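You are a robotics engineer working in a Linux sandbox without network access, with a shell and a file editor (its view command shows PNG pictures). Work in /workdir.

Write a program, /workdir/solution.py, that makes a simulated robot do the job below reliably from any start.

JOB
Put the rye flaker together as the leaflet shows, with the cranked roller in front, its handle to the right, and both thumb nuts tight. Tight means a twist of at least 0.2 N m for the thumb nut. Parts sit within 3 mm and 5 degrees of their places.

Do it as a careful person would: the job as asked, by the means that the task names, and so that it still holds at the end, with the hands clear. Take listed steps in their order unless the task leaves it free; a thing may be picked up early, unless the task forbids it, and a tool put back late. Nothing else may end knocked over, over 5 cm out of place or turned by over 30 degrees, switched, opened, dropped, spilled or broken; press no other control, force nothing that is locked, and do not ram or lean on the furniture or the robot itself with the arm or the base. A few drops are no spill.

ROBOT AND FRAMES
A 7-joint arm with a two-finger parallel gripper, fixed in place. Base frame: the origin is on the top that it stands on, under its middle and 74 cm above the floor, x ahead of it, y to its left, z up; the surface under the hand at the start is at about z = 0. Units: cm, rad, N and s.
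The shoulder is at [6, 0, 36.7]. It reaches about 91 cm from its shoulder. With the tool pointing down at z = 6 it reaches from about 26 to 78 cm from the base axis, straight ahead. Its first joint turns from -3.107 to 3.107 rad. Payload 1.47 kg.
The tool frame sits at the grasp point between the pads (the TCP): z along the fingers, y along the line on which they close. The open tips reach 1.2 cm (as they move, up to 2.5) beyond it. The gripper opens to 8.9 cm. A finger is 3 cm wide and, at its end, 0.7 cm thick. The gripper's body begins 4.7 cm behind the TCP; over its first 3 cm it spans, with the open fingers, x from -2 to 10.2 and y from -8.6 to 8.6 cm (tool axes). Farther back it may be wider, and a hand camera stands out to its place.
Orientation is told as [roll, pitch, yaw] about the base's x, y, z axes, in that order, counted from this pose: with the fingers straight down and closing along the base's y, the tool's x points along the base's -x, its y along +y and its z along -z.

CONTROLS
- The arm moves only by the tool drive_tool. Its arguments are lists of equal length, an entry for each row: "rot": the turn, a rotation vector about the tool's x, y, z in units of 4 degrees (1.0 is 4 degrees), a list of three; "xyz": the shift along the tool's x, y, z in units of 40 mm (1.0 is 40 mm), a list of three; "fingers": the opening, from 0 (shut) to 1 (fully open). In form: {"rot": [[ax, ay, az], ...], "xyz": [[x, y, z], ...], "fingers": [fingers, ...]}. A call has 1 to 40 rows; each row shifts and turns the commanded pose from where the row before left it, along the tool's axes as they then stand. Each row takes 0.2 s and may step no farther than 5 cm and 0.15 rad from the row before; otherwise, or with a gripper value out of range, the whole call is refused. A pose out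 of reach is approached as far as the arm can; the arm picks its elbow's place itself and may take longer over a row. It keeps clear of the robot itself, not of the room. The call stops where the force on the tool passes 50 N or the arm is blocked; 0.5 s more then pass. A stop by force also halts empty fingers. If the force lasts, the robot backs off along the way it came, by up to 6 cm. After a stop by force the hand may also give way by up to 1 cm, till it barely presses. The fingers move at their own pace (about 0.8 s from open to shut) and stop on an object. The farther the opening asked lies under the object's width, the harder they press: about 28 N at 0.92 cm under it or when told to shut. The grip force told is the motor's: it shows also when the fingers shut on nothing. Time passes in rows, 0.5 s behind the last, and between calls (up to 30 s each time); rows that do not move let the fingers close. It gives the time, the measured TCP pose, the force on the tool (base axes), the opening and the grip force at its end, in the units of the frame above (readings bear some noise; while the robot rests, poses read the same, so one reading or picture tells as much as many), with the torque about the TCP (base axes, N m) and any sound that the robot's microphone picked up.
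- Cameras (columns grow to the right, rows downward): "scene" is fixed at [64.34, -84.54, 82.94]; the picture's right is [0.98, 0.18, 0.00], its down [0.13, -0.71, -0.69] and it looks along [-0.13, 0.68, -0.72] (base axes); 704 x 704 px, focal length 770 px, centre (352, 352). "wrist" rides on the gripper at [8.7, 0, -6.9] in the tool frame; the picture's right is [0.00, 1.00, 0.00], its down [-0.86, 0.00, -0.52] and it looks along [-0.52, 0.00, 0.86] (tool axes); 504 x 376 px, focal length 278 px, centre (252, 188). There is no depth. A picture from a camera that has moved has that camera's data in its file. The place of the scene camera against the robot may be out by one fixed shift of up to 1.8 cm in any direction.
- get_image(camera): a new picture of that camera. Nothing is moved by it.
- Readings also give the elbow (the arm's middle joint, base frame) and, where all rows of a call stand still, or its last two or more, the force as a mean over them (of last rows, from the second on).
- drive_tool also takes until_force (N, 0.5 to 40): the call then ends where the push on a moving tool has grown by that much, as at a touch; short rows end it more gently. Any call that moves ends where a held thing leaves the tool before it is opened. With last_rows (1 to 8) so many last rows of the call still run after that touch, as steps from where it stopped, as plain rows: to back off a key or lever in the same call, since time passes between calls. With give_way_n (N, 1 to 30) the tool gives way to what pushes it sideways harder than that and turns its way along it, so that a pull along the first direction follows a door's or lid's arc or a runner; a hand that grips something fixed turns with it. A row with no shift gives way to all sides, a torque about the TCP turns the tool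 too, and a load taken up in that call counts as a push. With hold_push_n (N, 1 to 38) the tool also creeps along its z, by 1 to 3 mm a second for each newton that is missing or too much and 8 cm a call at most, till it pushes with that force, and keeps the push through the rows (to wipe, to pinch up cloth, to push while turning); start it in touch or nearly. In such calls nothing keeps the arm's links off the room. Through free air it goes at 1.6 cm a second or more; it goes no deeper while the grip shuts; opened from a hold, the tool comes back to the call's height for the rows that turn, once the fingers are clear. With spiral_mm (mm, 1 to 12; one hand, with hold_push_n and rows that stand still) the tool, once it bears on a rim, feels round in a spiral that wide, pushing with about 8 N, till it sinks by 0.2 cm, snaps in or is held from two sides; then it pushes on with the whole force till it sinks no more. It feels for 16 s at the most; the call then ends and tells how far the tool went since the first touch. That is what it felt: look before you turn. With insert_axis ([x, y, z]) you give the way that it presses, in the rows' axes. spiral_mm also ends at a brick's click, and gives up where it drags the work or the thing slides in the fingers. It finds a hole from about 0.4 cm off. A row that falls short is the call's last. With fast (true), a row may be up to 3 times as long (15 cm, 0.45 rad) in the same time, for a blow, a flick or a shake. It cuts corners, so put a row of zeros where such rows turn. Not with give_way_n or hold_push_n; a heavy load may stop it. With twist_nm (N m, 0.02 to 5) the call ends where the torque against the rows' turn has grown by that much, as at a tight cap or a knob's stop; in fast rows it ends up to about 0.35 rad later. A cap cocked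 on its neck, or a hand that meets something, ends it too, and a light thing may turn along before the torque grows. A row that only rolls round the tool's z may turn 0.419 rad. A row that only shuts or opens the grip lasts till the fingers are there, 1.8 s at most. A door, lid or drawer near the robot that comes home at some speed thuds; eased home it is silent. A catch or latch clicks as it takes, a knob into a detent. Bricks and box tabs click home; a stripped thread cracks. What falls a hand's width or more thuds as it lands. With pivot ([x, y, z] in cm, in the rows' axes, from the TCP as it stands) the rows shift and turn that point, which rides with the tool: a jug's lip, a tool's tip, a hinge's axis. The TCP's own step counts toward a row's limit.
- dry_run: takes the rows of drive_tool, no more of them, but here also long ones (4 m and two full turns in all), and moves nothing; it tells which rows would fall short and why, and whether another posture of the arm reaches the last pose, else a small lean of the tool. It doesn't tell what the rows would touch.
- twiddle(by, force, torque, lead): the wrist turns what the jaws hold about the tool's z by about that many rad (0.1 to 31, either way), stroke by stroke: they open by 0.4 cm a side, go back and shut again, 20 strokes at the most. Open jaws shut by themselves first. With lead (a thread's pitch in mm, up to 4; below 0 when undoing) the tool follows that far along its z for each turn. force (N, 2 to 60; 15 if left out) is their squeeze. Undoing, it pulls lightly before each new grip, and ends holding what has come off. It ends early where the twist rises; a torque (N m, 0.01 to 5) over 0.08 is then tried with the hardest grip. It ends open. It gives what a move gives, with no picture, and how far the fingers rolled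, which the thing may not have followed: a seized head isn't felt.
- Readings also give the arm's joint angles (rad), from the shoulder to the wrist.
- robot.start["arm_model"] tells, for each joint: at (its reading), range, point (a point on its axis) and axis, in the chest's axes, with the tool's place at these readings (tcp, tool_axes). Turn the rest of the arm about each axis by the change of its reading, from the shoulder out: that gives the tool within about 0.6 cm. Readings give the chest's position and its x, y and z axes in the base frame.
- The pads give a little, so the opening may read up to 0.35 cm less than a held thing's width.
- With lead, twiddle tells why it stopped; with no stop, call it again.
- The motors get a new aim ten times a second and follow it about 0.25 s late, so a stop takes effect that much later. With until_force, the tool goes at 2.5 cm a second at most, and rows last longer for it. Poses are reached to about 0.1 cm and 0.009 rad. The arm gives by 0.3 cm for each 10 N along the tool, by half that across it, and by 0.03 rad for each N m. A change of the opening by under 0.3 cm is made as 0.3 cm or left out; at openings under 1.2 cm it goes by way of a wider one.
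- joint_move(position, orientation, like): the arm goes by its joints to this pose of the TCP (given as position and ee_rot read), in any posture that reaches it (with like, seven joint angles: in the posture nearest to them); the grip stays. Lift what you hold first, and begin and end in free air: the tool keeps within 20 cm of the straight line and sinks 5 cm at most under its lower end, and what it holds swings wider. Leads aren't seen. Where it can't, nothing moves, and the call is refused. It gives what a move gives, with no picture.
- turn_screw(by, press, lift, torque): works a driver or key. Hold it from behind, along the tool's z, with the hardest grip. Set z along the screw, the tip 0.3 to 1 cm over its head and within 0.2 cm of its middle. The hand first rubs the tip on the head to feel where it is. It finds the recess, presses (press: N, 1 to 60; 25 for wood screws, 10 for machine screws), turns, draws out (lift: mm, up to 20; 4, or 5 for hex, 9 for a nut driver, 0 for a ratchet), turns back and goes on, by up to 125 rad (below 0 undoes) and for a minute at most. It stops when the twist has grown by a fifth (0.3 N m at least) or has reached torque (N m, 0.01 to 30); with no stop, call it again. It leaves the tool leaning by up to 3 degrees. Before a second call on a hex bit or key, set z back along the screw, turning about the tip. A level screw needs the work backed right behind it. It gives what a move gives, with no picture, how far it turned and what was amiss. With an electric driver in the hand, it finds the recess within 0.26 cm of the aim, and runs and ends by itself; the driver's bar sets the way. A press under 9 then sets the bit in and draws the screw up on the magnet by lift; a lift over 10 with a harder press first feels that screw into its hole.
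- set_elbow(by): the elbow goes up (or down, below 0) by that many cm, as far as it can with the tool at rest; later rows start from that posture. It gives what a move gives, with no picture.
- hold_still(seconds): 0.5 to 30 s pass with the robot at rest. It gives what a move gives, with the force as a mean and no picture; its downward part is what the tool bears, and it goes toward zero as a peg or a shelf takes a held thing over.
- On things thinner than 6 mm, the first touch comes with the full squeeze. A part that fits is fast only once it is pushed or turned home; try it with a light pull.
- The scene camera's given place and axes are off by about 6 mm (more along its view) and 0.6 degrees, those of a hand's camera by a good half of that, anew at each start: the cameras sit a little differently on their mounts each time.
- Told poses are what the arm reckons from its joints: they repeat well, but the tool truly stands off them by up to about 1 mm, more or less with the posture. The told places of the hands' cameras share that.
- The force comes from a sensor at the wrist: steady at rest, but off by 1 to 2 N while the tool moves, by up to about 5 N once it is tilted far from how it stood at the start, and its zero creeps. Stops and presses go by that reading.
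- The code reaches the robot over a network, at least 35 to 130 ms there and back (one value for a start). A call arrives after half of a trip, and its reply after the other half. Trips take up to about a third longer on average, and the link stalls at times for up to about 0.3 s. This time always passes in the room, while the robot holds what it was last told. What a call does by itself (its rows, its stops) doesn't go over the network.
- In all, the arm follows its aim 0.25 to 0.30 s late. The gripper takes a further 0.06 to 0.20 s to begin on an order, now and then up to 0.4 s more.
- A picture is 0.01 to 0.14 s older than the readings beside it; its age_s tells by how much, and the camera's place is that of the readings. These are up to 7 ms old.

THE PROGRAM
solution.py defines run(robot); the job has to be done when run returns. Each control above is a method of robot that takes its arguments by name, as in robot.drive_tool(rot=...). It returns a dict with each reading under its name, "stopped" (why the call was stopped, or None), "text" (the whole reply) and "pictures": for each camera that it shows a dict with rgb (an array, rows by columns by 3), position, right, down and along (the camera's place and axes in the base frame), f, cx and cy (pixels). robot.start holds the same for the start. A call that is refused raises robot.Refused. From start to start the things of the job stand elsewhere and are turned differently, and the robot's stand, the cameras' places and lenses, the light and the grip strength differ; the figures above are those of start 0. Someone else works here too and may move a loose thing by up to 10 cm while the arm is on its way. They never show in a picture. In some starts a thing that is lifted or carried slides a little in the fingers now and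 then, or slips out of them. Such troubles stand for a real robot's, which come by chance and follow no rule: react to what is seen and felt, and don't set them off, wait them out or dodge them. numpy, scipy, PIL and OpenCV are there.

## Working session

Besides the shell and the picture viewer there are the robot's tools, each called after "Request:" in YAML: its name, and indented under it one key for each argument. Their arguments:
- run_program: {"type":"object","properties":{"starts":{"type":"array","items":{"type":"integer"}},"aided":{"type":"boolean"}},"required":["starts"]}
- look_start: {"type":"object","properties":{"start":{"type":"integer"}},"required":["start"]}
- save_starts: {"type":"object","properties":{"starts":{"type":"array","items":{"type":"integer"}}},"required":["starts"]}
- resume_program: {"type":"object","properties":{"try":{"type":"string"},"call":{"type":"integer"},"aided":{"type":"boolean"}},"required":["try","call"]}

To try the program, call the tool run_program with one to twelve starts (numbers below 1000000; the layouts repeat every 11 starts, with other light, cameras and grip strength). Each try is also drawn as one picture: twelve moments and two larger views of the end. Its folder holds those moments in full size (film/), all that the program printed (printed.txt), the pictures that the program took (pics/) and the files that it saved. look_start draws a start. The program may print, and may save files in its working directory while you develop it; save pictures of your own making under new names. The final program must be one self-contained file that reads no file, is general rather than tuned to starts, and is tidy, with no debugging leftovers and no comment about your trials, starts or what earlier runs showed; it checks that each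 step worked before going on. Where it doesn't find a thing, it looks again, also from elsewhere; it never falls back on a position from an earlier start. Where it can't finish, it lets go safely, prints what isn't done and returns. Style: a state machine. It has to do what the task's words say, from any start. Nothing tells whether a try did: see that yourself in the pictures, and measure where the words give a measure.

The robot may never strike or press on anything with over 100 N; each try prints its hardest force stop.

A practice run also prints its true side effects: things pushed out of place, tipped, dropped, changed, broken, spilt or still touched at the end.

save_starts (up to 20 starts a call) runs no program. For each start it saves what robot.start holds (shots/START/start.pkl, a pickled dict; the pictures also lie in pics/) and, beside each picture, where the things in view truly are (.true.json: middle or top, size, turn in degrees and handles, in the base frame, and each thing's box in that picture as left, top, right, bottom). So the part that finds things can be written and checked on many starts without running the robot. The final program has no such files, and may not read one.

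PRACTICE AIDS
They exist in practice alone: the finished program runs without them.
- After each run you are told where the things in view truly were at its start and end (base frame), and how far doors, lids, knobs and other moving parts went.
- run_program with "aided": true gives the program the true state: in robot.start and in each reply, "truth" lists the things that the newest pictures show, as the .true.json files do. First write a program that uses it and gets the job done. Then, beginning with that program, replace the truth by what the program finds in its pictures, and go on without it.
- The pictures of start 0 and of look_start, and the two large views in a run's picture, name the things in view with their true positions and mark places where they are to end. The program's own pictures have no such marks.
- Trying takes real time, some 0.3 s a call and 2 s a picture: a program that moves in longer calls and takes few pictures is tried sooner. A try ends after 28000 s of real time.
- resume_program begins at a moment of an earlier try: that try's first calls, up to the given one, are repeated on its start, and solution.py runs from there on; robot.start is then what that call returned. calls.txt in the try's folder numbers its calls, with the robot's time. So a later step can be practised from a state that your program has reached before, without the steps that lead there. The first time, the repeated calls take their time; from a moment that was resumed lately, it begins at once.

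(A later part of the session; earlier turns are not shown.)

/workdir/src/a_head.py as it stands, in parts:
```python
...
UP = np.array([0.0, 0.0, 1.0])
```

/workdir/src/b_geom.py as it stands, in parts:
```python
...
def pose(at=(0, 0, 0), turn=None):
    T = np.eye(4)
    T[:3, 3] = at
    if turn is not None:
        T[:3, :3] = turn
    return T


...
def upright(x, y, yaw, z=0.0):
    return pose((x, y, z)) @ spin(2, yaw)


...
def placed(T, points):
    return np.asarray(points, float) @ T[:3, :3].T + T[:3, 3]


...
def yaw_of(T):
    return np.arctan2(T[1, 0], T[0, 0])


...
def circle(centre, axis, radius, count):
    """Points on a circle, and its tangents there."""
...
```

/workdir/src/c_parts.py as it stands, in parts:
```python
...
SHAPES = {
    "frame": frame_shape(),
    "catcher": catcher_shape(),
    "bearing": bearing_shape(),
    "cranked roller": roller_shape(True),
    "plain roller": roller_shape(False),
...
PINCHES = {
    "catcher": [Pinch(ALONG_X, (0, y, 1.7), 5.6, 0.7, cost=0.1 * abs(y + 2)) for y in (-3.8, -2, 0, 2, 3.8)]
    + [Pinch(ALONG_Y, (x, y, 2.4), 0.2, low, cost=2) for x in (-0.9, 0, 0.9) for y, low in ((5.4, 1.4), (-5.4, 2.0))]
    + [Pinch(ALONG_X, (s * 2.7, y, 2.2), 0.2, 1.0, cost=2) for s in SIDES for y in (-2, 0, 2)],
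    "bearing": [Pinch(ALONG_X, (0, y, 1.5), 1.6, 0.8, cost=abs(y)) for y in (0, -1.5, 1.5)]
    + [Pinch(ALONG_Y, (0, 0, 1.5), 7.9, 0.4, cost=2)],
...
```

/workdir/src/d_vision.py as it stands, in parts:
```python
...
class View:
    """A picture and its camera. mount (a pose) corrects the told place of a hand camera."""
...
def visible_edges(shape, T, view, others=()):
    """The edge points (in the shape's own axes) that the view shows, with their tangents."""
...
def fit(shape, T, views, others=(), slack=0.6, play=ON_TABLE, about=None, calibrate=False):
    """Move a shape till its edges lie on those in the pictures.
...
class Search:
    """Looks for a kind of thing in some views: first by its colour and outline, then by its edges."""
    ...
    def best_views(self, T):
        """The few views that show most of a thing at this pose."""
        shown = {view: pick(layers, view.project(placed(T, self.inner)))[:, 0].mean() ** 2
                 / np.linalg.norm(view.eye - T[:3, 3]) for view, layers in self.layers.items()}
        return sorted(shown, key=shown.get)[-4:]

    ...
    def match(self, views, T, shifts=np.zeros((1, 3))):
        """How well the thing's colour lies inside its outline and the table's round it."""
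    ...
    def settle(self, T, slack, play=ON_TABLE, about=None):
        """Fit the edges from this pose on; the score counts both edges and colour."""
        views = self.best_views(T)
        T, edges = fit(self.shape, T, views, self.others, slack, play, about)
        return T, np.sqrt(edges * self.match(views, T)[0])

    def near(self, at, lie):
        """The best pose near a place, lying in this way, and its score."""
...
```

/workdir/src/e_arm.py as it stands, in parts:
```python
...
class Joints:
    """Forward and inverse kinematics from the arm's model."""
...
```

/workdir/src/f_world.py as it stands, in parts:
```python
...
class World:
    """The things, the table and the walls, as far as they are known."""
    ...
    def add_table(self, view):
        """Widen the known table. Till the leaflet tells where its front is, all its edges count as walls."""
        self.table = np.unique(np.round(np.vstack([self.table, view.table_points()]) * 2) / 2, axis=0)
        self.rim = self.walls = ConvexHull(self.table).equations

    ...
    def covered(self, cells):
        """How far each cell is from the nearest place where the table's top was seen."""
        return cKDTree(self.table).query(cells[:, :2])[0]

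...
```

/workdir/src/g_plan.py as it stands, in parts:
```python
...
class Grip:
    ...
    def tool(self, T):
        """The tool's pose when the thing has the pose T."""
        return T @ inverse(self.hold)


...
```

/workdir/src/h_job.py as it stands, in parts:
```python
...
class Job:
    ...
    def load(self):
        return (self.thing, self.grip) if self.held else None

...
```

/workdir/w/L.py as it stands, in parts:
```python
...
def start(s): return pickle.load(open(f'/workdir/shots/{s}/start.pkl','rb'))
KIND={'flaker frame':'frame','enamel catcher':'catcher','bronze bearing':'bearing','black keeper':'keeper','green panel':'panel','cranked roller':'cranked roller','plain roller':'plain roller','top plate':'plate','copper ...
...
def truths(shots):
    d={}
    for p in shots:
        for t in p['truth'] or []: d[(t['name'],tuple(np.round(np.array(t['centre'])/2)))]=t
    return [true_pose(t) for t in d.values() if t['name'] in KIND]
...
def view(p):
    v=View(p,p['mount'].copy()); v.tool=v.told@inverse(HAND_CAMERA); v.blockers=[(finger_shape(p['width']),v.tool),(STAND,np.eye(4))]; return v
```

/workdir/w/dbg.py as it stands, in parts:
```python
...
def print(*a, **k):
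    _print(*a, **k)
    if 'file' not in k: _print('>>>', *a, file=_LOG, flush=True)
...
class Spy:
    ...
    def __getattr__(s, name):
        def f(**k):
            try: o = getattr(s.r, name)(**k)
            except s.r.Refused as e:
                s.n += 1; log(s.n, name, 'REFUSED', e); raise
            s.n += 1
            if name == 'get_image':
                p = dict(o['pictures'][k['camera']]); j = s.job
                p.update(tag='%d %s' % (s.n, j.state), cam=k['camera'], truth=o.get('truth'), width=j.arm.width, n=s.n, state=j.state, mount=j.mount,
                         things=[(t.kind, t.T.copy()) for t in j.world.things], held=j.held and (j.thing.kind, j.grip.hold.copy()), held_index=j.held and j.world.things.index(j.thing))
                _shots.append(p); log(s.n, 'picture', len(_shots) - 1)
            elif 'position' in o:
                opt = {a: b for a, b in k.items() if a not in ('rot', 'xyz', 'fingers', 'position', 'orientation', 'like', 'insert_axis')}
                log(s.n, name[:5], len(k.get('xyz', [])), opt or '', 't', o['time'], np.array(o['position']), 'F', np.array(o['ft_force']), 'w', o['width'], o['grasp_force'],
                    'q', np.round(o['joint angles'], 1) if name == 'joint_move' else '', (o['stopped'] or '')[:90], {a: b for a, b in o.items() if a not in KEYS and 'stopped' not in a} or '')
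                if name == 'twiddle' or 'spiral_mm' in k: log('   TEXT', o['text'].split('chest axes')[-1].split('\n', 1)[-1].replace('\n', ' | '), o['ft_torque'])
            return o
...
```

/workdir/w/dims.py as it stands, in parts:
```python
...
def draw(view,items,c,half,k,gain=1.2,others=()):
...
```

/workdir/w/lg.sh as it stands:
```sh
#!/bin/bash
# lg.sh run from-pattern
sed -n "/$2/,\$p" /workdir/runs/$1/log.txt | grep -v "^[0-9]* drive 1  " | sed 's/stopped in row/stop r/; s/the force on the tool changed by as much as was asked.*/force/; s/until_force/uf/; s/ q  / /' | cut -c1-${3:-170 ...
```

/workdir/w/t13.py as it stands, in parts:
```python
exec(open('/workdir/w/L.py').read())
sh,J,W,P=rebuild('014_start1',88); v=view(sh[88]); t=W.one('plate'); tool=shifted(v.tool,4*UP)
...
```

Request:
run_program:
  starts: [2,3,4,5,6,7,9,10]
  aided: true

```text
start 2: the program ran to its end; ended at 963 s after 432 calls; force stops 0; side effects: none; picture: runs/016_start2/film.png
truly, at the start (base frame, cm): flaker frame middle [57.7, -0.8, 6.9], turned 152.0 degrees; enamel catcher middle [45.9, 11.7, 1.7], turned 145.0 degrees; bronze bearing middle [34.3, 25.3, 1.5], turned 140.0 degrees; black keeper middle [57.1, 34.6, 1.3], turned -134.0 degrees; green panel middle [68.3, 13.8, 3.3], turned -133.0 degrees; bronze bearing middle [48.1, 26.9, 1.5], turned -97.0 degrees; black keeper middle [56.7, 47.6, 1.3], turned 97.0 degrees; green panel middle [72.4, 10.1, 3.3], turned -133.0 degrees; cranked roller middle [37.9, -17.0, 5.4], turned -116.0 degrees; plain roller middle [46.1, -17.7, 7.8], turned -116.0 degrees; top plate middle [23.5, -1.3, 1.1], turned -20.0 degrees; copper hopper middle [24.2, -29.1, 3.6], turned -66.0 degrees; thumb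 nut middle [31.8, 7.7, 0.8], turned -101.0 degrees; thumb nut middle [38.2, -3.6, 0.8], turned -164.0 degrees; roller rest middle [42.6, -16.0, 4.0], turned -116.0 degrees; panel holder middle [70.4, 11.9, 1.1], turned -133.0 degrees
truly, at the end (base frame, cm): flaker frame middle [57.7, -0.8, 6.9], turned 152.0 degrees; enamel catcher middle [57.2, -1.8, 3.1], turned 152.0 degrees; bronze bearing middle [52.8, -0.6, 7.5], turned 152.0 degrees; green panel middle [59.0, 1.6, 8.8], turned 152.0 degrees; black keeper middle [52.7, -0.7, 10.3], turned 152.0 degrees; cranked roller middle [54.9, 0.5, 6.1], turned 152.0 degrees; plain roller middle [55.7, -4.5, 8.5], turned -28.0 degrees; top plate middle [56.6, -2.8, 12.7], turned -28.0 degrees; copper hopper middle [56.7, -2.7, 16.0], turned -28.0 degrees; thumb nut middle [50.3, -5.1, 13.2], turned 57.0 degrees; thumb nut middle [63.0, -0.4, 13.2], turned 2.0 degrees; leaflet middle [68.8, -17.9, 13.3], turned -135.0 degrees; roller rest middle [42.6, -15.9, 4.0], turned -116.0 degrees; panel holder middle [70.3, 12.0, 1.1], turned -133.0 degrees
the flaker is together

start 3: the program ran to its end; ended at 250 s after 154 calls; force stops 0; side effects: gk flaker bearing0 is still touched; picture: runs/016_start3/film.png
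truly, at the start (base frame, cm): flaker frame middle [37.1, 32.2, 6.9], turned -106.0 degrees; enamel catcher middle [47.4, 64.5, 1.7], turned -14.0 degrees; bronze bearing middle [43.2, 17.4, 1.5], turned 72.0 degrees; black keeper middle [37.5, 71.9, 1.3], turned -21.0 degrees; green panel middle [24.4, 47.8, 3.3], turned -95.0 degrees; bronze bearing middle [18.6, 34.4, 1.5], turned 12.0 degrees; black keeper middle [18.8, 63.3, 1.3], turned 142.0 degrees; green panel middle [29.9, 47.2, 3.3], turned -95.0 degrees; cranked roller middle [37.9, 1.9, 5.4], turned -96.0 degrees; plain roller middle [45.8, 4.0, 7.8], turned -96.0 degrees; top plate middle [23.5, 4.8, 1.1], turned -16.0 degrees; copper hopper middle [25.0, -10.9, 3.6], turned -97.0 degrees; thumb nut middle [9.3, 31.0, 0.8], turned 142.0 degrees; thumb nut middle [28.2, 19.5, 0.8], turned 123.0 degrees; panel holder middle [27.2, 47.5, 1.1], turned -95.0 degrees; leaflet middle [60.9, 30.0, 13.3], turned -90.0 degrees
truly, at the end (base frame, cm): flaker frame middle [37.1, 32.2, 6.9], turned -106.0 degrees; enamel catcher middle [38.3, 31.8, 3.1], turned -106.0 degrees; bronze bearing middle [40.5, 35.8, 7.6], turned -106.0 degrees; black keeper middle [37.5, 71.9, 1.3], turned -21.0 degrees; green panel middle [24.4, 47.8, 3.3], turned -95.0 degrees; bronze bearing middle [18.6, 34.4, 1.5], turned 12.0 degrees; black keeper middle [18.8, 63.3, 1.3], turned 142.0 degrees; green panel middle [29.9, 47.2, 3.3], turned -95.0 degrees; cranked roller middle [37.9, 1.9, 5.4], turned -96.0 degrees; plain roller middle [45.8, 4.0, 7.8], turned -96.0 degrees; top plate middle [23.5, 4.8, 1.1], turned -16.0 degrees; copper hopper middle [25.0, -10.9, 3.6], turned -97.0 degrees; thumb nut middle [9.3, 31.0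, 0.8], turned 142.0 degrees; thumb nut middle [28.2, 19.5, 0.8], turned 123.0 degrees; panel holder middle [27.2, 47.5, 1.1], turned -95.0 degrees; leaflet middle [60.9, 30.0, 13.3], turned -90.0 degrees
trouble: the bearing stops 0.4 cm over its seat
not done: bearing, bearing, cranked roller, plain roller, keeper, keeper, panel, panel, plate, nut, nut, hopper

start 4: the program crashed; ended at 73 s after 48 calls; force stops 0; side effects: none; picture: runs/016_start4/film.png
truly, at the start (base frame, cm): flaker frame middle [55.2, 2.5, 6.9], turned 49.0 degrees; enamel catcher middle [80.1, 26.3, 1.7], turned -92.0 degrees; bronze bearing middle [47.7, 30.2, 1.5], turned -154.0 degrees; black keeper middle [41.8, 25.4, 1.3], turned -161.0 degrees; green panel middle [68.9, 12.7, 3.3], turned -153.0 degrees; bronze bearing middle [58.4, 24.3, 1.5], turned 76.0 degrees; black keeper middle [73.6, 39.8, 1.3], turned -129.0 degrees; green panel middle [71.4, 7.8, 3.3], turned -153.0 degrees; cranked roller middle [39.2, -15.2, 5.4], turned -135.0 degrees; plain roller middle [46.7, -18.5, 7.8], turned -135.0 degrees; top plate middle [25.4, 10.9, 1.1], turned 124.0 degrees; copper hopper middle [20.7, -17.5, 3.6], turned -134.0 degrees; thumb nut middle [43.4, 12.1, 0.8], turned -109.0 degrees; thumb nut middle [40.4, 8.1, 0.8], turned 162.0 degrees; panel holder middle [70.1, 10.2, 1.1], turned -153.0 degrees
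truly, at the end (base frame, cm): flaker frame middle [55.2, 2.5, 6.9], turned 49.0 degrees; enamel catcher middle [80.1, 26.3, 1.7], turned -92.0 degrees; bronze bearing middle [47.7, 30.2, 1.5], turned -154.0 degrees; black keeper middle [41.8, 25.4, 1.3], turned -161.0 degrees; green panel middle [68.9, 12.7, 3.3], turned -153.0 degrees; bronze bearing middle [58.4, 24.3, 1.5], turned 76.0 degrees; black keeper middle [73.6, 39.8, 1.3], turned -129.0 degrees; green panel middle [71.4, 7.8, 3.3], turned -153.0 degrees; cranked roller middle [39.2, -15.2, 5.4], turned -135.0 degrees; plain roller middle [46.7, -18.5, 7.8], turned -135.0 degrees; top plate middle [25.4, 10.9, 1.1], turned 124.0 degrees; copper hopper middle [20.7, -17.5, 3.6], turned -134.0 degrees; thumb nut middle [43.4, 12.1, 0.8], turned -109.0 degrees; thumb nut middle [40.4, 8.1, 0.8], turned 162.0 degrees; panel holder middle [70.1, 10.2, 1.1], turned -153.0 degrees; leaflet middle [71.1, -14.3, 13.3], turned -133.0 degrees
trouble: the frame does not look as it should
Traceback (most recent call last):
  File "solution.py", line 1755, in run
    try: job.run()
         ~~~~~~~^^
  File "solution.py", line 1269, in run
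    state = state()
  File "solution.py", line 1711, in g
    try: return f(self)
                ~^^^^^^
  File "solution.py", line 1764, in recover
    self.arm.grip(self.grip.opening)
                  ^^^^^^^^^^^^^^^^^
AttributeError: 'NoneType' object has no attribute 'opening'

start 5: the program crashed; ended at 169 s after 95 calls; force stops 0; side effects: none; picture: runs/016_start5/film.png
truly, at the start (base frame, cm): flaker frame middle [34.9, -40.6, 6.9], turned 97.0 degrees; enamel catcher middle [65.9, -51.8, 1.7], turned 65.0 degrees; bronze bearing middle [66.7, -22.0, 1.5], turned -123.0 degrees; black keeper middle [59.9, -27.8, 1.3], turned 90.0 degrees; green panel middle [52.7, -35.9, 3.3], turned -179.0 degrees; bronze bearing middle [72.9, -31.6, 1.5], turned -6.0 degrees; black keeper middle [42.4, -9.3, 1.3], turned 65.0 degrees; green panel middle [52.9, -41.4, 3.3], turned -179.0 degrees; cranked roller middle [10.5, -37.2, 5.4], turned 179.0 degrees; plain roller middle [13.4, -44.9, 7.8], turned 179.0 degrees; top plate middle [9.7, -23.8, 1.1], turned -105.0 degrees; thumb nut middle [29.6, -26.9, 0.8], turned -2.0 degrees; thumb nut middle [34.5, -28.7, 0.8], turned 173.0 degrees; panel holder middle [52.8, -38.6, 1.1], turned -179.0 degrees
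truly, at the end (base frame, cm): flaker frame middle [34.9, -40.6, 6.9], turned 97.0 degrees; enamel catcher middle [41.4, -39.8, 3.1], turned 97.0 degrees; bronze bearing middle [66.7, -22.0, 1.5], turned -123.0 degrees; black keeper middle [59.9, -27.8, 1.3], turned 90.0 degrees; green panel middle [52.7, -35.9, 3.3], turned -179.0 degrees; bronze bearing middle [72.9, -31.6, 1.5], turned -6.0 degrees; black keeper middle [42.4, -9.3, 1.3], turned 65.0 degrees; green panel middle [52.9, -41.4, 3.3], turned -179.0 degrees; cranked roller middle [10.5, -37.2, 5.4], turned 179.0 degrees; plain roller middle [13.4, -44.9, 7.8], turned 179.0 degrees; top plate middle [9.7, -23.8, 1.1], turned -105.0 degrees; copper hopper middle [0.0, -46.0, 3.6], turned -81.0 degrees; thumb nut middle [29.6, -26.9, 0.8], turned -2.0 degrees; thumb nut middle [34.5, -28.7, 0.8], turned 173.0 degrees; panel holder middle [52.8, -38.6, 1.1], turned -179.0 degrees; leaflet middle [34.4, -60.2, 13.3], turned -178.0 degrees
trouble: no room to push the catcher
Traceback (most recent call last):
  File "solution.py", line 1755, in run
    try: job.run()
         ~~~~~~~^^
  File "solution.py", line 1269, in run
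    state = state()
  File "solution.py", line 1711, in g
    try: return f(self)
                ~^^^^^^
  File "solution.py", line 1497, in plan
    move = self.planner.move_for(self.step)
  File "solution.py", line 1135, in move_for
    seating = self.seating(parts[0], step)
                           ~~~~~^^^
IndexError: list index out of range

start 6: the program ran to its end; ended at 132 s after 98 calls; force stops 0; side effects: none; picture: runs/016_start6/film.png
truly, at the start (base frame, cm): flaker frame middle [38.0, -32.8, 6.9], turned -175.0 degrees; enamel catcher middle [70.1, -37.6, 1.7], turned 58.0 degrees; bronze bearing middle [33.1, -16.2, 1.5], turned -1.0 degrees; black keeper middle [32.0, -7.0, 1.3], turned 139.0 degrees; green panel middle [52.5, -32.6, 3.3], turned 180.0 degrees; bronze bearing middle [72.4, -25.7, 1.5], turned -123.0 degrees; black keeper middle [33.2, -47.5, 1.3], turned 114.0 degrees; green panel middle [52.5, -38.1, 3.3], turned 180.0 degrees; cranked roller middle [10.2, -35.6, 5.4], turned -170.0 degrees; plain roller middle [14.5, -42.7, 7.8], turned -170.0 degrees; top plate middle [14.1, -19.4, 1.1], turned 33.0 degrees; copper hopper middle [-3.8, -35.6, 3.6], turned -178.0 degrees; thumb nut middle [28.1, -19.0, 0.8], turned 79.0 degrees; thumb nut middle [24.8, -31.6, 0.8], turned -77.0 degrees
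truly, at the end (base frame, cm): flaker frame middle [38.0, -32.8, 6.9], turned -175.0 degrees; enamel catcher middle [70.1, -37.6, 1.7], turned 58.0 degrees; bronze bearing middle [33.1, -16.2, 1.5], turned -1.0 degrees; black keeper middle [32.0, -7.0, 1.3], turned 139.0 degrees; green panel middle [52.5, -32.6, 3.3], turned 180.0 degrees; bronze bearing middle [72.4, -25.7, 1.5], turned -123.0 degrees; black keeper middle [33.2, -47.5, 1.3], turned 114.0 degrees; green panel middle [52.5, -38.1, 3.3], turned 180.0 degrees; cranked roller middle [10.2, -35.6, 5.4], turned -170.0 degrees; plain roller middle [14.5, -42.7, 7.8], turned -170.0 degrees; top plate middle [14.1, -19.4, 1.1], turned 33.0 degrees; copper hopper middle [-3.8, -35.6, 3.6], turned -178.0 degrees; thumb nut middle [28.1, -19.0, 0.8], turned 79.0 degrees; thumb nut middle [24.8, -31.6, 0.8], turned -77.0 degrees
the leaflet and the frame were not both found
not done: catcher, bearing, bearing, cranked roller, plain roller, keeper, keeper, panel, panel, plate, nut, nut, hopper

start 7: the program ran to its end; ended at 157 s after 83 calls; force stops 0; side effects: gk flaker tin is still touched; picture: runs/016_start7/film.png
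truly, at the start (base frame, cm): flaker frame middle [54.6, -29.5, 6.9], turned 178.0 degrees; enamel catcher middle [76.0, -28.8, 1.7], turned 100.0 degrees; bronze bearing middle [38.6, -35.7, 1.5], turned -168.0 degrees; black keeper middle [46.7, -44.8, 1.3], turned -65.0 degrees; green panel middle [70.9, -36.3, 3.3], turned 176.0 degrees; bronze bearing middle [67.4, -16.8, 1.5], turned -99.0 degrees; black keeper middle [76.4, -10.6, 1.3], turned -117.0 degrees; green panel middle [70.6, -41.8, 3.3], turned 176.0 degrees; cranked roller middle [23.6, -37.5, 5.4], turned -180.0 degrees; plain roller middle [26.7, -45.2, 7.8], turned -180.0 degrees; top plate middle [25.6, -25.7, 1.1], turned -74.0 degrees; copper hopper middle [5.7, -41.8, 3.6], turned -66.0 degrees; thumb nut middle [45.8, -15.9, 0.8], turned 180.0 degrees; thumb nut middle [44.4, -30.4, 0.8], turned -50.0 degrees; roller rest middle [26.6, -41.3, 4.0], turned -180.0 degrees; leaflet middle [50.3, -59.5, 13.3], turned 179.0 degrees
truly, at the end (base frame, cm): flaker frame middle [54.6, -29.5, 6.9], turned 178.0 degrees; enamel catcher middle [55.0, -20.2, 3.1], turned 178.0 degrees; bronze bearing middle [38.6, -35.7, 1.5], turned -168.0 degrees; black keeper middle [46.7, -44.8, 1.3], turned -65.0 degrees; green panel middle [70.9, -36.3, 3.3], turned 176.0 degrees; bronze bearing middle [67.4, -16.8, 1.5], turned -99.0 degrees; black keeper middle [76.4, -10.6, 1.3], turned -117.0 degrees; green panel middle [70.6, -41.8, 3.3], turned 176.0 degrees; cranked roller middle [23.6, -37.5, 5.4], turned -180.0 degrees; plain roller middle [26.7, -45.2, 7.8], turned -180.0 degrees; top plate middle [25.6, -25.7, 1.1], turned -74.0 degrees; copper hopper middle [5.7, -41.8, 3.6], turned -66.0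 degrees; thumb nut middle [45.8, -15.9, 0.8], turned 180.0 degrees; panel holder middle [70.7, -39.0, 1.1], turned 176.0 degrees; roller rest middle [26.6, -41.3, 4.0], turned -180.0 degrees; leaflet middle [50.3, -59.5, 13.3], turned 179.0 degrees
trouble: the catcher does not go between its rails
not done: catcher, bearing, bearing, cranked roller, plain roller, keeper, keeper, panel, panel, plate, nut, nut, hopper

start 9: the program ran to its end; ended at 930 s after 411 calls; force stops 0; side effects: none; picture: runs/016_start9/film.png
truly, at the start (base frame, cm): flaker frame middle [37.6, -21.7, 6.9], turned -51.0 degrees; enamel catcher middle [38.2, 18.5, 1.7], turned -133.0 degrees; bronze bearing middle [29.1, -7.9, 1.5], turned 27.0 degrees; black keeper middle [22.3, 10.6, 1.3], turned 50.0 degrees; green panel middle [48.0, 4.9, 3.3], turned -22.0 degrees; bronze bearing middle [51.6, 22.8, 1.5], turned 13.0 degrees; black keeper middle [41.9, -4.5, 1.3], turned -155.0 degrees; green panel middle [50.1, 10.0, 3.3], turned -22.0 degrees; cranked roller middle [73.1, -21.3, 5.4], turned -57.0 degrees; plain roller middle [77.9, -14.6, 7.8], turned -57.0 degrees; top plate middle [56.5, -43.1, 1.1], turned 132.0 degrees; copper hopper middle [73.1, -47.3, 3.6], turned -15.0 degrees; thumb nut middle [61.7, -33.6, 0.8], turned 161.0 degrees; thumb nut middle [50.0, -26.7, 0.8], turned -28.0 degrees; panel holder middle [49.0, 7.5, 1.1], turned -22.0 degrees
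truly, at the end (base frame, cm): flaker frame middle [37.6, -21.7, 6.9], turned -51.0 degrees; enamel catcher middle [38.4, -20.9, 3.1], turned -51.0 degrees; bronze bearing middle [42.1, -23.7, 7.5], turned -51.0 degrees; black keeper middle [42.1, -23.6, 10.3], turned -51.0 degrees; cranked roller middle [39.7, -23.9, 6.1], turned -51.0 degrees; plain roller middle [40.9, -19.0, 8.5], turned 129.0 degrees; top plate middle [39.3, -20.3, 12.7], turned -51.0 degrees; copper hopper middle [39.4, -20.3, 16.0], turned 129.0 degrees; thumb nut middle [46.1, -20.5, 13.2], turned 88.0 degrees; thumb nut middle [32.5, -20.0, 13.2], turned 175.0 degrees; panel holder middle [49.0, 7.4, 1.1], turned -23.0 degrees; roller rest middle [74.6, -16.7, 4.0], turned -57.0 degrees
trouble: the fingers missed the bearing
the flaker is together

start 10: the program ran to its end; ended at 289 s after 173 calls; force stops 0; side effects: gk flaker crank is still touched; picture: runs/016_start10/film.png
truly, at the start (base frame, cm): flaker frame middle [44.6, 5.8, 6.9], turned -118.0 degrees; enamel catcher middle [77.0, 31.1, 1.7], turned 106.0 degrees; bronze bearing middle [65.3, 32.1, 1.5], turned 138.0 degrees; black keeper middle [53.6, 28.5, 1.3], turned -59.0 degrees; green panel middle [55.0, 18.9, 3.3], turned -133.0 degrees; bronze bearing middle [45.6, 30.4, 1.5], turned 84.0 degrees; black keeper middle [37.9, 41.9, 1.3], turned -6.0 degrees; green panel middle [59.1, 15.1, 3.3], turned -133.0 degrees; cranked roller middle [20.0, -6.4, 5.4], turned -158.0 degrees; plain roller middle [25.6, -12.4, 7.8], turned -158.0 degrees; top plate middle [32.2, 24.2, 1.1], turned 171.0 degrees; copper hopper middle [12.6, -28.3, 3.6], turned 121.0 degrees; thumb nut middle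 [26.9, 10.3, 0.8], turned -169.0 degrees; thumb nut middle [34.1, -2.8, 0.8], turned -95.0 degrees
truly, at the end (base frame, cm): flaker frame middle [44.6, 5.8, 6.9], turned -118.0 degrees; enamel catcher middle [45.7, 5.3, 3.1], turned -118.0 degrees; bronze bearing middle [44.5, 0.9, 7.5], turned -118.0 degrees; black keeper middle [53.6, 28.5, 1.3], turned -59.0 degrees; green panel middle [55.0, 18.9, 3.3], turned -133.0 degrees; bronze bearing middle [48.7, 8.7, 7.5], turned -118.0 degrees; black keeper middle [37.9, 41.9, 1.3], turned -6.0 degrees; green panel middle [59.1, 15.1, 3.3], turned -133.0 degrees; cranked roller middle [20.0, -6.3, 9.4], turned -158.0 degrees; plain roller middle [25.6, -12.4, 7.8], turned -158.0 degrees; top plate middle [32.2, 24.2, 1.1], turned 171.0 degrees; copper hopper middle [12.6, -28.3, 3.6], turned 121.0 degrees; thumb nut middle [26.9, 10.3, 0.8], turned -169.0 degrees; thumb nut middle [34.1, -2.8, 0.8], turned -95.0 degrees; roller rest middle [24.2, -8.8, 4.0], turned -158.0 degrees; leaflet middle [60.7, -11.2, 13.3], turned -135.0 degrees
trouble: no free way
not done: cranked roller, plain roller, keeper, keeper, panel, panel, plate, nut, nut, hopper
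```

```bash
cd /workdir; w/lg.sh 016_start3 "== align bear" 110 | head -42; echo; w/lg.sh 016_start7 "== align" 110 | head -24; grep -h "among frame\|fit frame\|mount" runs/016_start4/log.txt runs/016_start6/log.txt | head; grep -h "stopped\|TEXT" runs/016_start[29]/log.txt | grep TEXT | cut -c1-150
```

```text
== align bearing bearing
114 drive 3  t 200.9 [40.59 35.91 18.54] F [ 0.2  0.1 -2.7] w 1.61 27.7  
115 picture 28
    fit bearing score 0.84 d [-0. -0.  0.] r [-0.02  0.13  0.03]
    fit bearing score 0.84 d [-0.01 -0.    0.  ] r [-0.03  0.13  0.02]
    slid px 0.2
    hold ERR [-0.04 -0.03 -0.06] 0.4 tilt 0.0/0
    fit frame score 0.91 d [ 0.07  0.06 -0.  ] r [0.01 0.   0.02]
    frame [39.39 31.62 -0.05] -105.78 ERR [-0.06  0.1  -0.05] 0.2 tilt 0.1/0
116 drive 5  t 202.9 [40.56 35.77 15.54] F [ 0.2 -0.3 -2.8] w 1.61 27.8  
117 picture 29
    fit bearing score 0.83 d [-0.01 -0.    0.01] r [-0.01  0.11  0.03]
    fit bearing score 0.84 d [-0.02 -0.    0.01] r [-0.03  0.08  0.04]
    slid px 0.3
    hold ERR [-0.11 -0.09 -0.04] -0.1 tilt 0.0/0
    fit frame score 0.90 d [-0.01 -0.03  0.  ] r [ 0.   -0.   -0.04]
    frame [39.36 31.64 -0.05] -105.82 ERR [-0.07  0.07 -0.05] 0.2 tilt 0.1/0
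118 drive 3  t 204.5 [40.5  35.86 15.19] F [ 0.2  0.  -2.7] w 1.61 28.1  
== insert bearing bearing
119 drive 17 {'uf': 5.0} t 205.9 [40.52 35.82 14.57] F [ 0.2 -0.1 -2.3] w 1.61 27.5 stop r 4: force
120 drive 3  t 207.2 [40.51 35.8  14.53] F [-1.5 -1.3  1.7] w 1.61 28.1  
121 drive 2  t 208.2 [40.51 35.8  14.72] F [ 0.2 -0.1 -2.7] w 1.61 28.0  
122 drive 16 {'uf': 5.0} t 209.4 [40.51 35.81 14.51] F [ 0.3 -0.2 -2.8] w 1.61 27.8 stop r 3: force
123 drive 3  t 210.7 [40.51 35.82 14.34] F [ 0.2  0.1 -2.6] w 1.61 27.8  
124 drive 2  t 211.7 [40.42 35.98 14.73] F [ 0.7 -0.5 -2.1] w 1.61 27.8  
125 drive 16 {'uf': 5.0} t 212.9 [40.45 35.95 14.7 ] F [ 0.5 -0.5 -2.3] w 1.61 28.0 stop r 3: force
126 drive 3  t 214.1 [40.45 35.98 14.7 ] F [ 0.5 -2.7  1.9] w 1.61 27.7  
127 drive 2  t 215.2 [40.43 35.98 14.8 ] F [ 0.3 -0.2 -2.8] w 1.61 27.8  
128 drive 16 {'uf': 5.0} t 216.4 [40.49 35.92 14.65] F [ 0.3 -0.3 -2.5] w 1.61 28.0 stop r 3: force
129 drive 3  t 217.7 [40.5  35.89 14.61] F [-0.9 -2.3  1.9] w 1.61 27.9  
130 drive 2  t 218.8 [40.37 35.84 14.79] F [ 0.2 -0.2 -2.8] w 1.61 27.7  
131 drive 16 {'uf': 5.0} t 220.0 [40.47 35.83 14.56] F [ 0.4 -0.2 -2.6] w 1.61 28.0 stop r 3: force
132 drive 3  t 221.3 [40.45 35.83 14.4 ] F [ 2.7 -0.7 -1.7] w 1.61 27.6  
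133 drive 2  t 222.3 [40.42 35.83 14.71] F [ 0.2  0.  -2.8] w 1.61 27.7  
134 drive 16 {'uf': 5.0} t 226.2 [40.49 35.82  9.59] F [ 0.3  0.2 -2.3] w 1.61 27.7 stop r 16: force
135 drive 3  t 227.4 [40.5  35.82  9.57] F [ 0.1 -0.9  2.1] w 1.61 27.7  
136 drive 2  t 228.5 [40.48 35.81  9.66] F [ 0.8  2.6 -3.7] w 1.61 27.7  
137 drive 3 {'uf': 5.0} t 229.6 [40.51 35.81  9.6 ] F [ 0.3  1.4 -2.2] w 1.61 27.5 stop r 3: force
138 drive 3  t 230.9 [40.54 35.8   9.58] F [-1.   2.3  1.9] w 1.61 27.7  
139 drive 2  t 232.0 [40.53 35.79  9.6 ] F [ 0.7  3.4 -3.3] w 1.61 28.1  
140 drive 3 {'uf': 5.0} t 233.2 [40.53 35.8   9.59] F [ 0.6  2.3 -1.6] w 1.61 28.0 stop r 3: force
141 drive 3  t 234.5 [40.54 35.8   9.58] F [0.2 0.  2.3] w 1.61 28.2  

== align catcher catcher
77 drive 3  t 148.0 [ 55.09 -16.12  17.7 ] F [ 0.2 -0.1 -1. ] w 5.6 21.2  
78 picture 18
    fit catcher score 0.48 d [ 0.02 -0.02 -0.03] r [ 0.02 -0.11  0.05]
    fit catcher score 0.48 d [ 0.27 -0.04 -0.19] r [0.19 0.22 0.36]
    slid px 0.6
    hold ERR [ 0.09  0.34 -0.05] -0.4 tilt 0.0/0
    frame [ 54.48 -31.81   0.  ] 177.7 ERR [0.02 0.08 0.01] -0.3 tilt 0.1/0
79 drive 14  t 151.6 [ 55.17 -16.03   6.18] F [ 0.5 -0.2 -0.7] w 5.6 20.8  
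80 picture 19
    fit catcher score 0.52 d [-0.04 -0.01  0.01] r [ 0.05 -0.18  0.  ]
    fit catcher score 0.49 d [ 0.04 -0.02 -0.05] r [ 0.1  -0.07  0.13]
    slid px 0.4
    hold ERR [ 0.06  0.32 -0.02] -0.5 tilt 0.0/0
    frame [ 54.48 -31.81   0.  ] 177.7 ERR [0.02 0.08 0.01] -0.3 tilt 0.1/0
81 drive 3  t 153.0 [ 55.13 -16.03   5.83] F [ 0.5  0.  -0.8] w 5.6 21.3  
== slide catcher catcher
82 drive 7 {'uf': 3.0} t 155.2 [ 55.16 -16.05   4.22] F [ 0.4 -0.1  0.5] w 5.6 21.0 stop r 7: force
83 drive 12 {'uf': 7.0} t 156.9 [ 54.98 -17.62   4.27] F [ 0.4  0.1 -1. ] w 5.6 20.9 stop r 6: force
>>> trouble: the catcher does not go between its rails
== recover catcher catcher
== give_up catcher catcher
>>> not done: catcher, bearing, bearing, cranked roller, plain roller, keeper, keeper, panel, panel, plate, nu
    among frame 0.63 [54.32  4.01 -0.02]
    fit frame score 0.39 d [-0.24  0.4  -0.  ] r [-0.   0.   0.5]
    fit frame score 0.44 d [-0.07  0.07  0.  ] r [0.04 0.05 0.02]
    mount [-0.11  0.31  0.11] [-0.2   0.05  0.06]
   TEXT fingers rolled: 16.93 | strokes: 6 [-0.08, -0.06, 0.0]
   TEXT fingers rolled: 15.708 | strokes: 6 [-0.08, -0.02, 0.0]
   TEXT fingers rolled: 13.16 | strokes: 7 | stopped: the twist at the wrist rose to the torque asked for [-0.09, -0.01, -0.01]
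   TEXT fingers rolled: 16.057 | strokes: 6 [-0.14, -0.02, -0.01]
   TEXT fingers rolled: 15.708 | strokes: 6 [-0.11, -0.01, -0.01]
   TEXT fingers rolled: 6.493 | strokes: 5 | stopped: the twist at the wrist rose to the torque asked for [-0.13, 0.03, 0.0]
   TEXT fingers rolled: 16.581 | strokes: 6 [0.06, 0.01, 0.0]
   TEXT fingers rolled: 15.708 | strokes: 6 [0.03, 0.07, 0.0]
   TEXT fingers rolled: 7.418 | strokes: 5 | stopped: it turns too hard, or the strokes slip, at about 0.33 N m [0.04, 0.08, 0.0]
   TEXT fingers rolled: 19.722 | strokes: 7 [0.07, 0.09, -0.01]
   TEXT fingers rolled: 15.708 | strokes: 6 [0.07, 0.11, -0.01]
   TEXT fingers rolled: 8.43 | strokes: 8 | stopped: the twist at the wrist rose to the torque asked for [0.0, 0.19, -0.01]
```

```bash
cd /workdir && cat > w/t14.py <<'E'
exec(open('/workdir/w/L.py').read())
res=collections.defaultdict(list)
for run in sorted(glob.glob('runs/01[456]_start*')):
    try: sh=load(run[5:]+'/')
    except Exception: continue
    for i,p in enumerate(sh):
        if p['state'] not in ('reach','align','check','take'): continue
        v=view(p); items=[(k,T) for k,T in p['things']]
        if p['state'] in ('reach','take'):
            tcp=placed(v.tool,(0,0,7 if p['state']=='reach' else 0))
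            j=min(range(len(items)),key=lambda j:np.linalg.norm(placed(items[j][1],SHAPES[items[j][0]].middle*(0,0,1))-tcp)+9*(items[j][0] not in PINCHES))
        else:
            j=[k for k,T in items].index('frame')
            if p['held']: items[p['held_index']]=(p['held'][0],v.tool@p['held'][1])
        k,T=items[j]; S=SHAPES[k]; others=[(SHAPES[a],U) for n,(a,U) in enumerate(items) if n!=j]
        if len(visible_edges(S,T,v,others)[0])<(250 if k=='frame' else 40): continue
        T=upright(*T[:2,3],yaw_of(T),{'panel':.5,'cranked roller':7.8,'plain roller':7.8}.get(k,0))
        U,sc=fit(S,T,[v],others,0.5,(3,3,.0005,.001,.001,.5)); U2,sc2=fit(S,U,[v],others,0.3,(3,3,3,.001,.001,.5))
        c=[t for t in p['truth'] if KIND.get(t['name'])==k]
        if not c or sc<.45: continue
        mid=placed(U,S.middle); t=min(c,key=lambda t:np.linalg.norm(mid-t['centre'])); e=mid-t['centre']
        if np.linalg.norm(e)>.8: continue
        a=-v.tool[:3,0]*(1,1,0); a/=np.linalg.norm(a); b=np.cross(UP,a)
        res[k,p['state']].append((e@a,e@b,(U2-U)[:3,3]@a,(U2-U)[2,3],sc))
for k in sorted(res): r=np.array(res[k]); print(k,len(r),'away,side,free away,free z,score',r.mean(0),'sd',r.std(0))
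E
python3 w/t14.py
```

```text
('bearing', 'reach') 19 away,side,free away,free z,score [ 0.    0.03  0.05 -0.11  0.93] sd [0.06 0.1  0.04 0.08 0.03]
('bearing', 'take') 18 away,side,free away,free z,score [ 0.02  0.03  0.   -0.02  0.77] sd [0.05 0.08 0.04 0.06 0.03]
('catcher', 'reach') 19 away,side,free away,free z,score [ 0.08  0.01  0.06 -0.14  0.68] sd [0.13 0.09 0.06 0.08 0.05]
('catcher', 'take') 17 away,side,free away,free z,score [ 0.18  0.05  0.04 -0.04  0.55] sd [0.15 0.07 0.07 0.06 0.05]
('cranked roller', 'reach') 7 away,side,free away,free z,score [-0.04  0.06  0.11 -0.16  0.73] sd [0.08 0.07 0.03 0.04 0.04]
('cranked roller', 'take') 7 away,side,free away,free z,score [ 0.07  0.03  0.04 -0.04  0.67] sd [0.03 0.05 0.06 0.05 0.08]
('frame', 'align') 109 away,side,free away,free z,score [-0.01  0.02 -0.01  0.04  0.87] sd [0.05 0.05 0.01 0.06 0.05]
('frame', 'check') 58 away,side,free away,free z,score [-0.    0.02 -0.01  0.04  0.87] sd [0.05 0.06 0.01 0.05 0.04]
('hopper', 'reach') 5 away,side,free away,free z,score [ 0.   -0.01  0.01  0.02  0.66] sd [0.05 0.06 0.02 0.12 0.06]
('hopper', 'take') 5 away,side,free away,free z,score [ 0.07  0.02 -0.02  0.03  0.59] sd [0.07 0.14 0.05 0.1  0.07]
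('keeper', 'reach') 14 away,side,free away,free z,score [-0.04  0.01  0.06 -0.14  0.89] sd [0.06 0.07 0.03 0.07 0.02]
('keeper', 'take') 14 away,side,free away,free z,score [-0.05  0.    0.01 -0.02  0.79] sd [0.06 0.04 0.03 0.04 0.07]
('nut', 'reach') 7 away,side,free away,free z,score [ 0.    0.03  0.17 -0.29  0.85] sd [0.1  0.08 0.09 0.15 0.03]
('nut', 'take') 5 away,side,free away,free z,score [ 0.08 -0.    0.13 -0.11  0.74] sd [0.1  0.05 0.14 0.13 0.06]
('panel', 'reach') 10 away,side,free away,free z,score [-0.09  0.01 -0.17  0.07  0.95] sd [0.06 0.07 0.56 0.82 0.02]
('panel', 'take') 9 away,side,free away,free z,score [-0.08  0.02 -0.41  0.63  0.96] sd [0.07 0.06 0.24 0.34 0.03]
('plain roller', 'reach') 6 away,side,free away,free z,score [ 0.08  0.02  0.08 -0.23  0.8 ] sd [0.08 0.05 0.05 0.09 0.05]
('plain roller', 'take') 6 away,side,free away,free z,score [ 0.1   0.02  0.08 -0.13  0.77] sd [0.08 0.08 0.05 0.07 0.09]
('plate', 'reach') 5 away,side,free away,free z,score [-0.02  0.    0.01 -0.03  0.79] sd [0.02 0.06 0.03 0.04 0.01]
('plate', 'take') 4 away,side,free away,free z,score [ 0.03 -0.01 -0.    0.01  0.66] sd [0.04 0.05 0.06 0.05 0.05]
```

```bash
cd /workdir && cat > w/t15.py <<'E'
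exec(open('/workdir/w/L.py').read())
run=sys.argv[1]; sh=load(run+'/'); st=pickle.load(open('runs/%s/start.pkl'%run,'rb')); J=Joints(st); W=World(J)
W.add_table(View(st['pictures']['scene'])); vs=[view(p) for p in sh if p['state']=='survey'][:int(sys.argv[2])]
for v in vs: W.add_table(v)
tr=dict(truths(sh)); print(tr['leaflet'][:3,3],np.degrees(yaw_of(tr['leaflet'])))
cells=W.cells(); cov=W.covered(cells)*(np.linalg.norm(cells,axis=1)>35)
im=np.zeros((600,600,3),np.uint8); px=lambda p:(int(300+3*p[0]),int(300-3*p[1]))
for c,k in zip(cells,cov): cv2.circle(im,px(c),2,(60,int(min(255,20*k)),0),-1)
cv2.polylines(im,[cv2.convexHull(np.array([px(p) for p in placed(tr['leaflet'],SHAPES['leaflet'].corners)]))],True,(0,0,255))
S=Search('leaflet',vs); T=tr['leaflet']; print('true',S.match(S.best_views(T),T),S.settle(T,1.0)[1])
for _ in range(3):
    patch=np.linalg.norm(cells-cells[cov.argmax()],axis=1)<25; middle=cells[patch&(cov>=.6*cov.max())].mean(0); cv2.circle(im,px(middle),4,(255,255,255))
    U,sc=S.near(middle,pose((0,-8,0))); print(middle,U[:3,3],np.degrees(yaw_of(U)),sc); cov[patch]=0
ims=[cv2.resize(draw(v,[(SHAPES['leaflet'],T)],placed(v.camera,(0,0,1)),250,1.2),(400,400)) for v in S.best_views(T)]
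cv2.imwrite('w/a.png',np.hstack([cv2.resize(im,(800,800)),np.vstack([np.hstack(ims[:2]),np.hstack(ims[2:])])]))
E
python3 w/t15.py 016_start6 99
```

```text
[ 38.7  -51.45   0.  ] -180.0
true [0.72] 0.6725329372843273
[ 37.83 -67.25   0.  ] [ 39.39 -70.45   0.  ] 4.127378623993833 0.41467104201025806
[ 23.25 -36.64   0.  ] [ 15.72 -55.94   0.  ] -31.748323263319865 0.2845197602993372
[ 43.2  -33.24   0.  ] [ 45.96 -38.96  -0.  ] -137.0745785402917 0.24882690860479423
```

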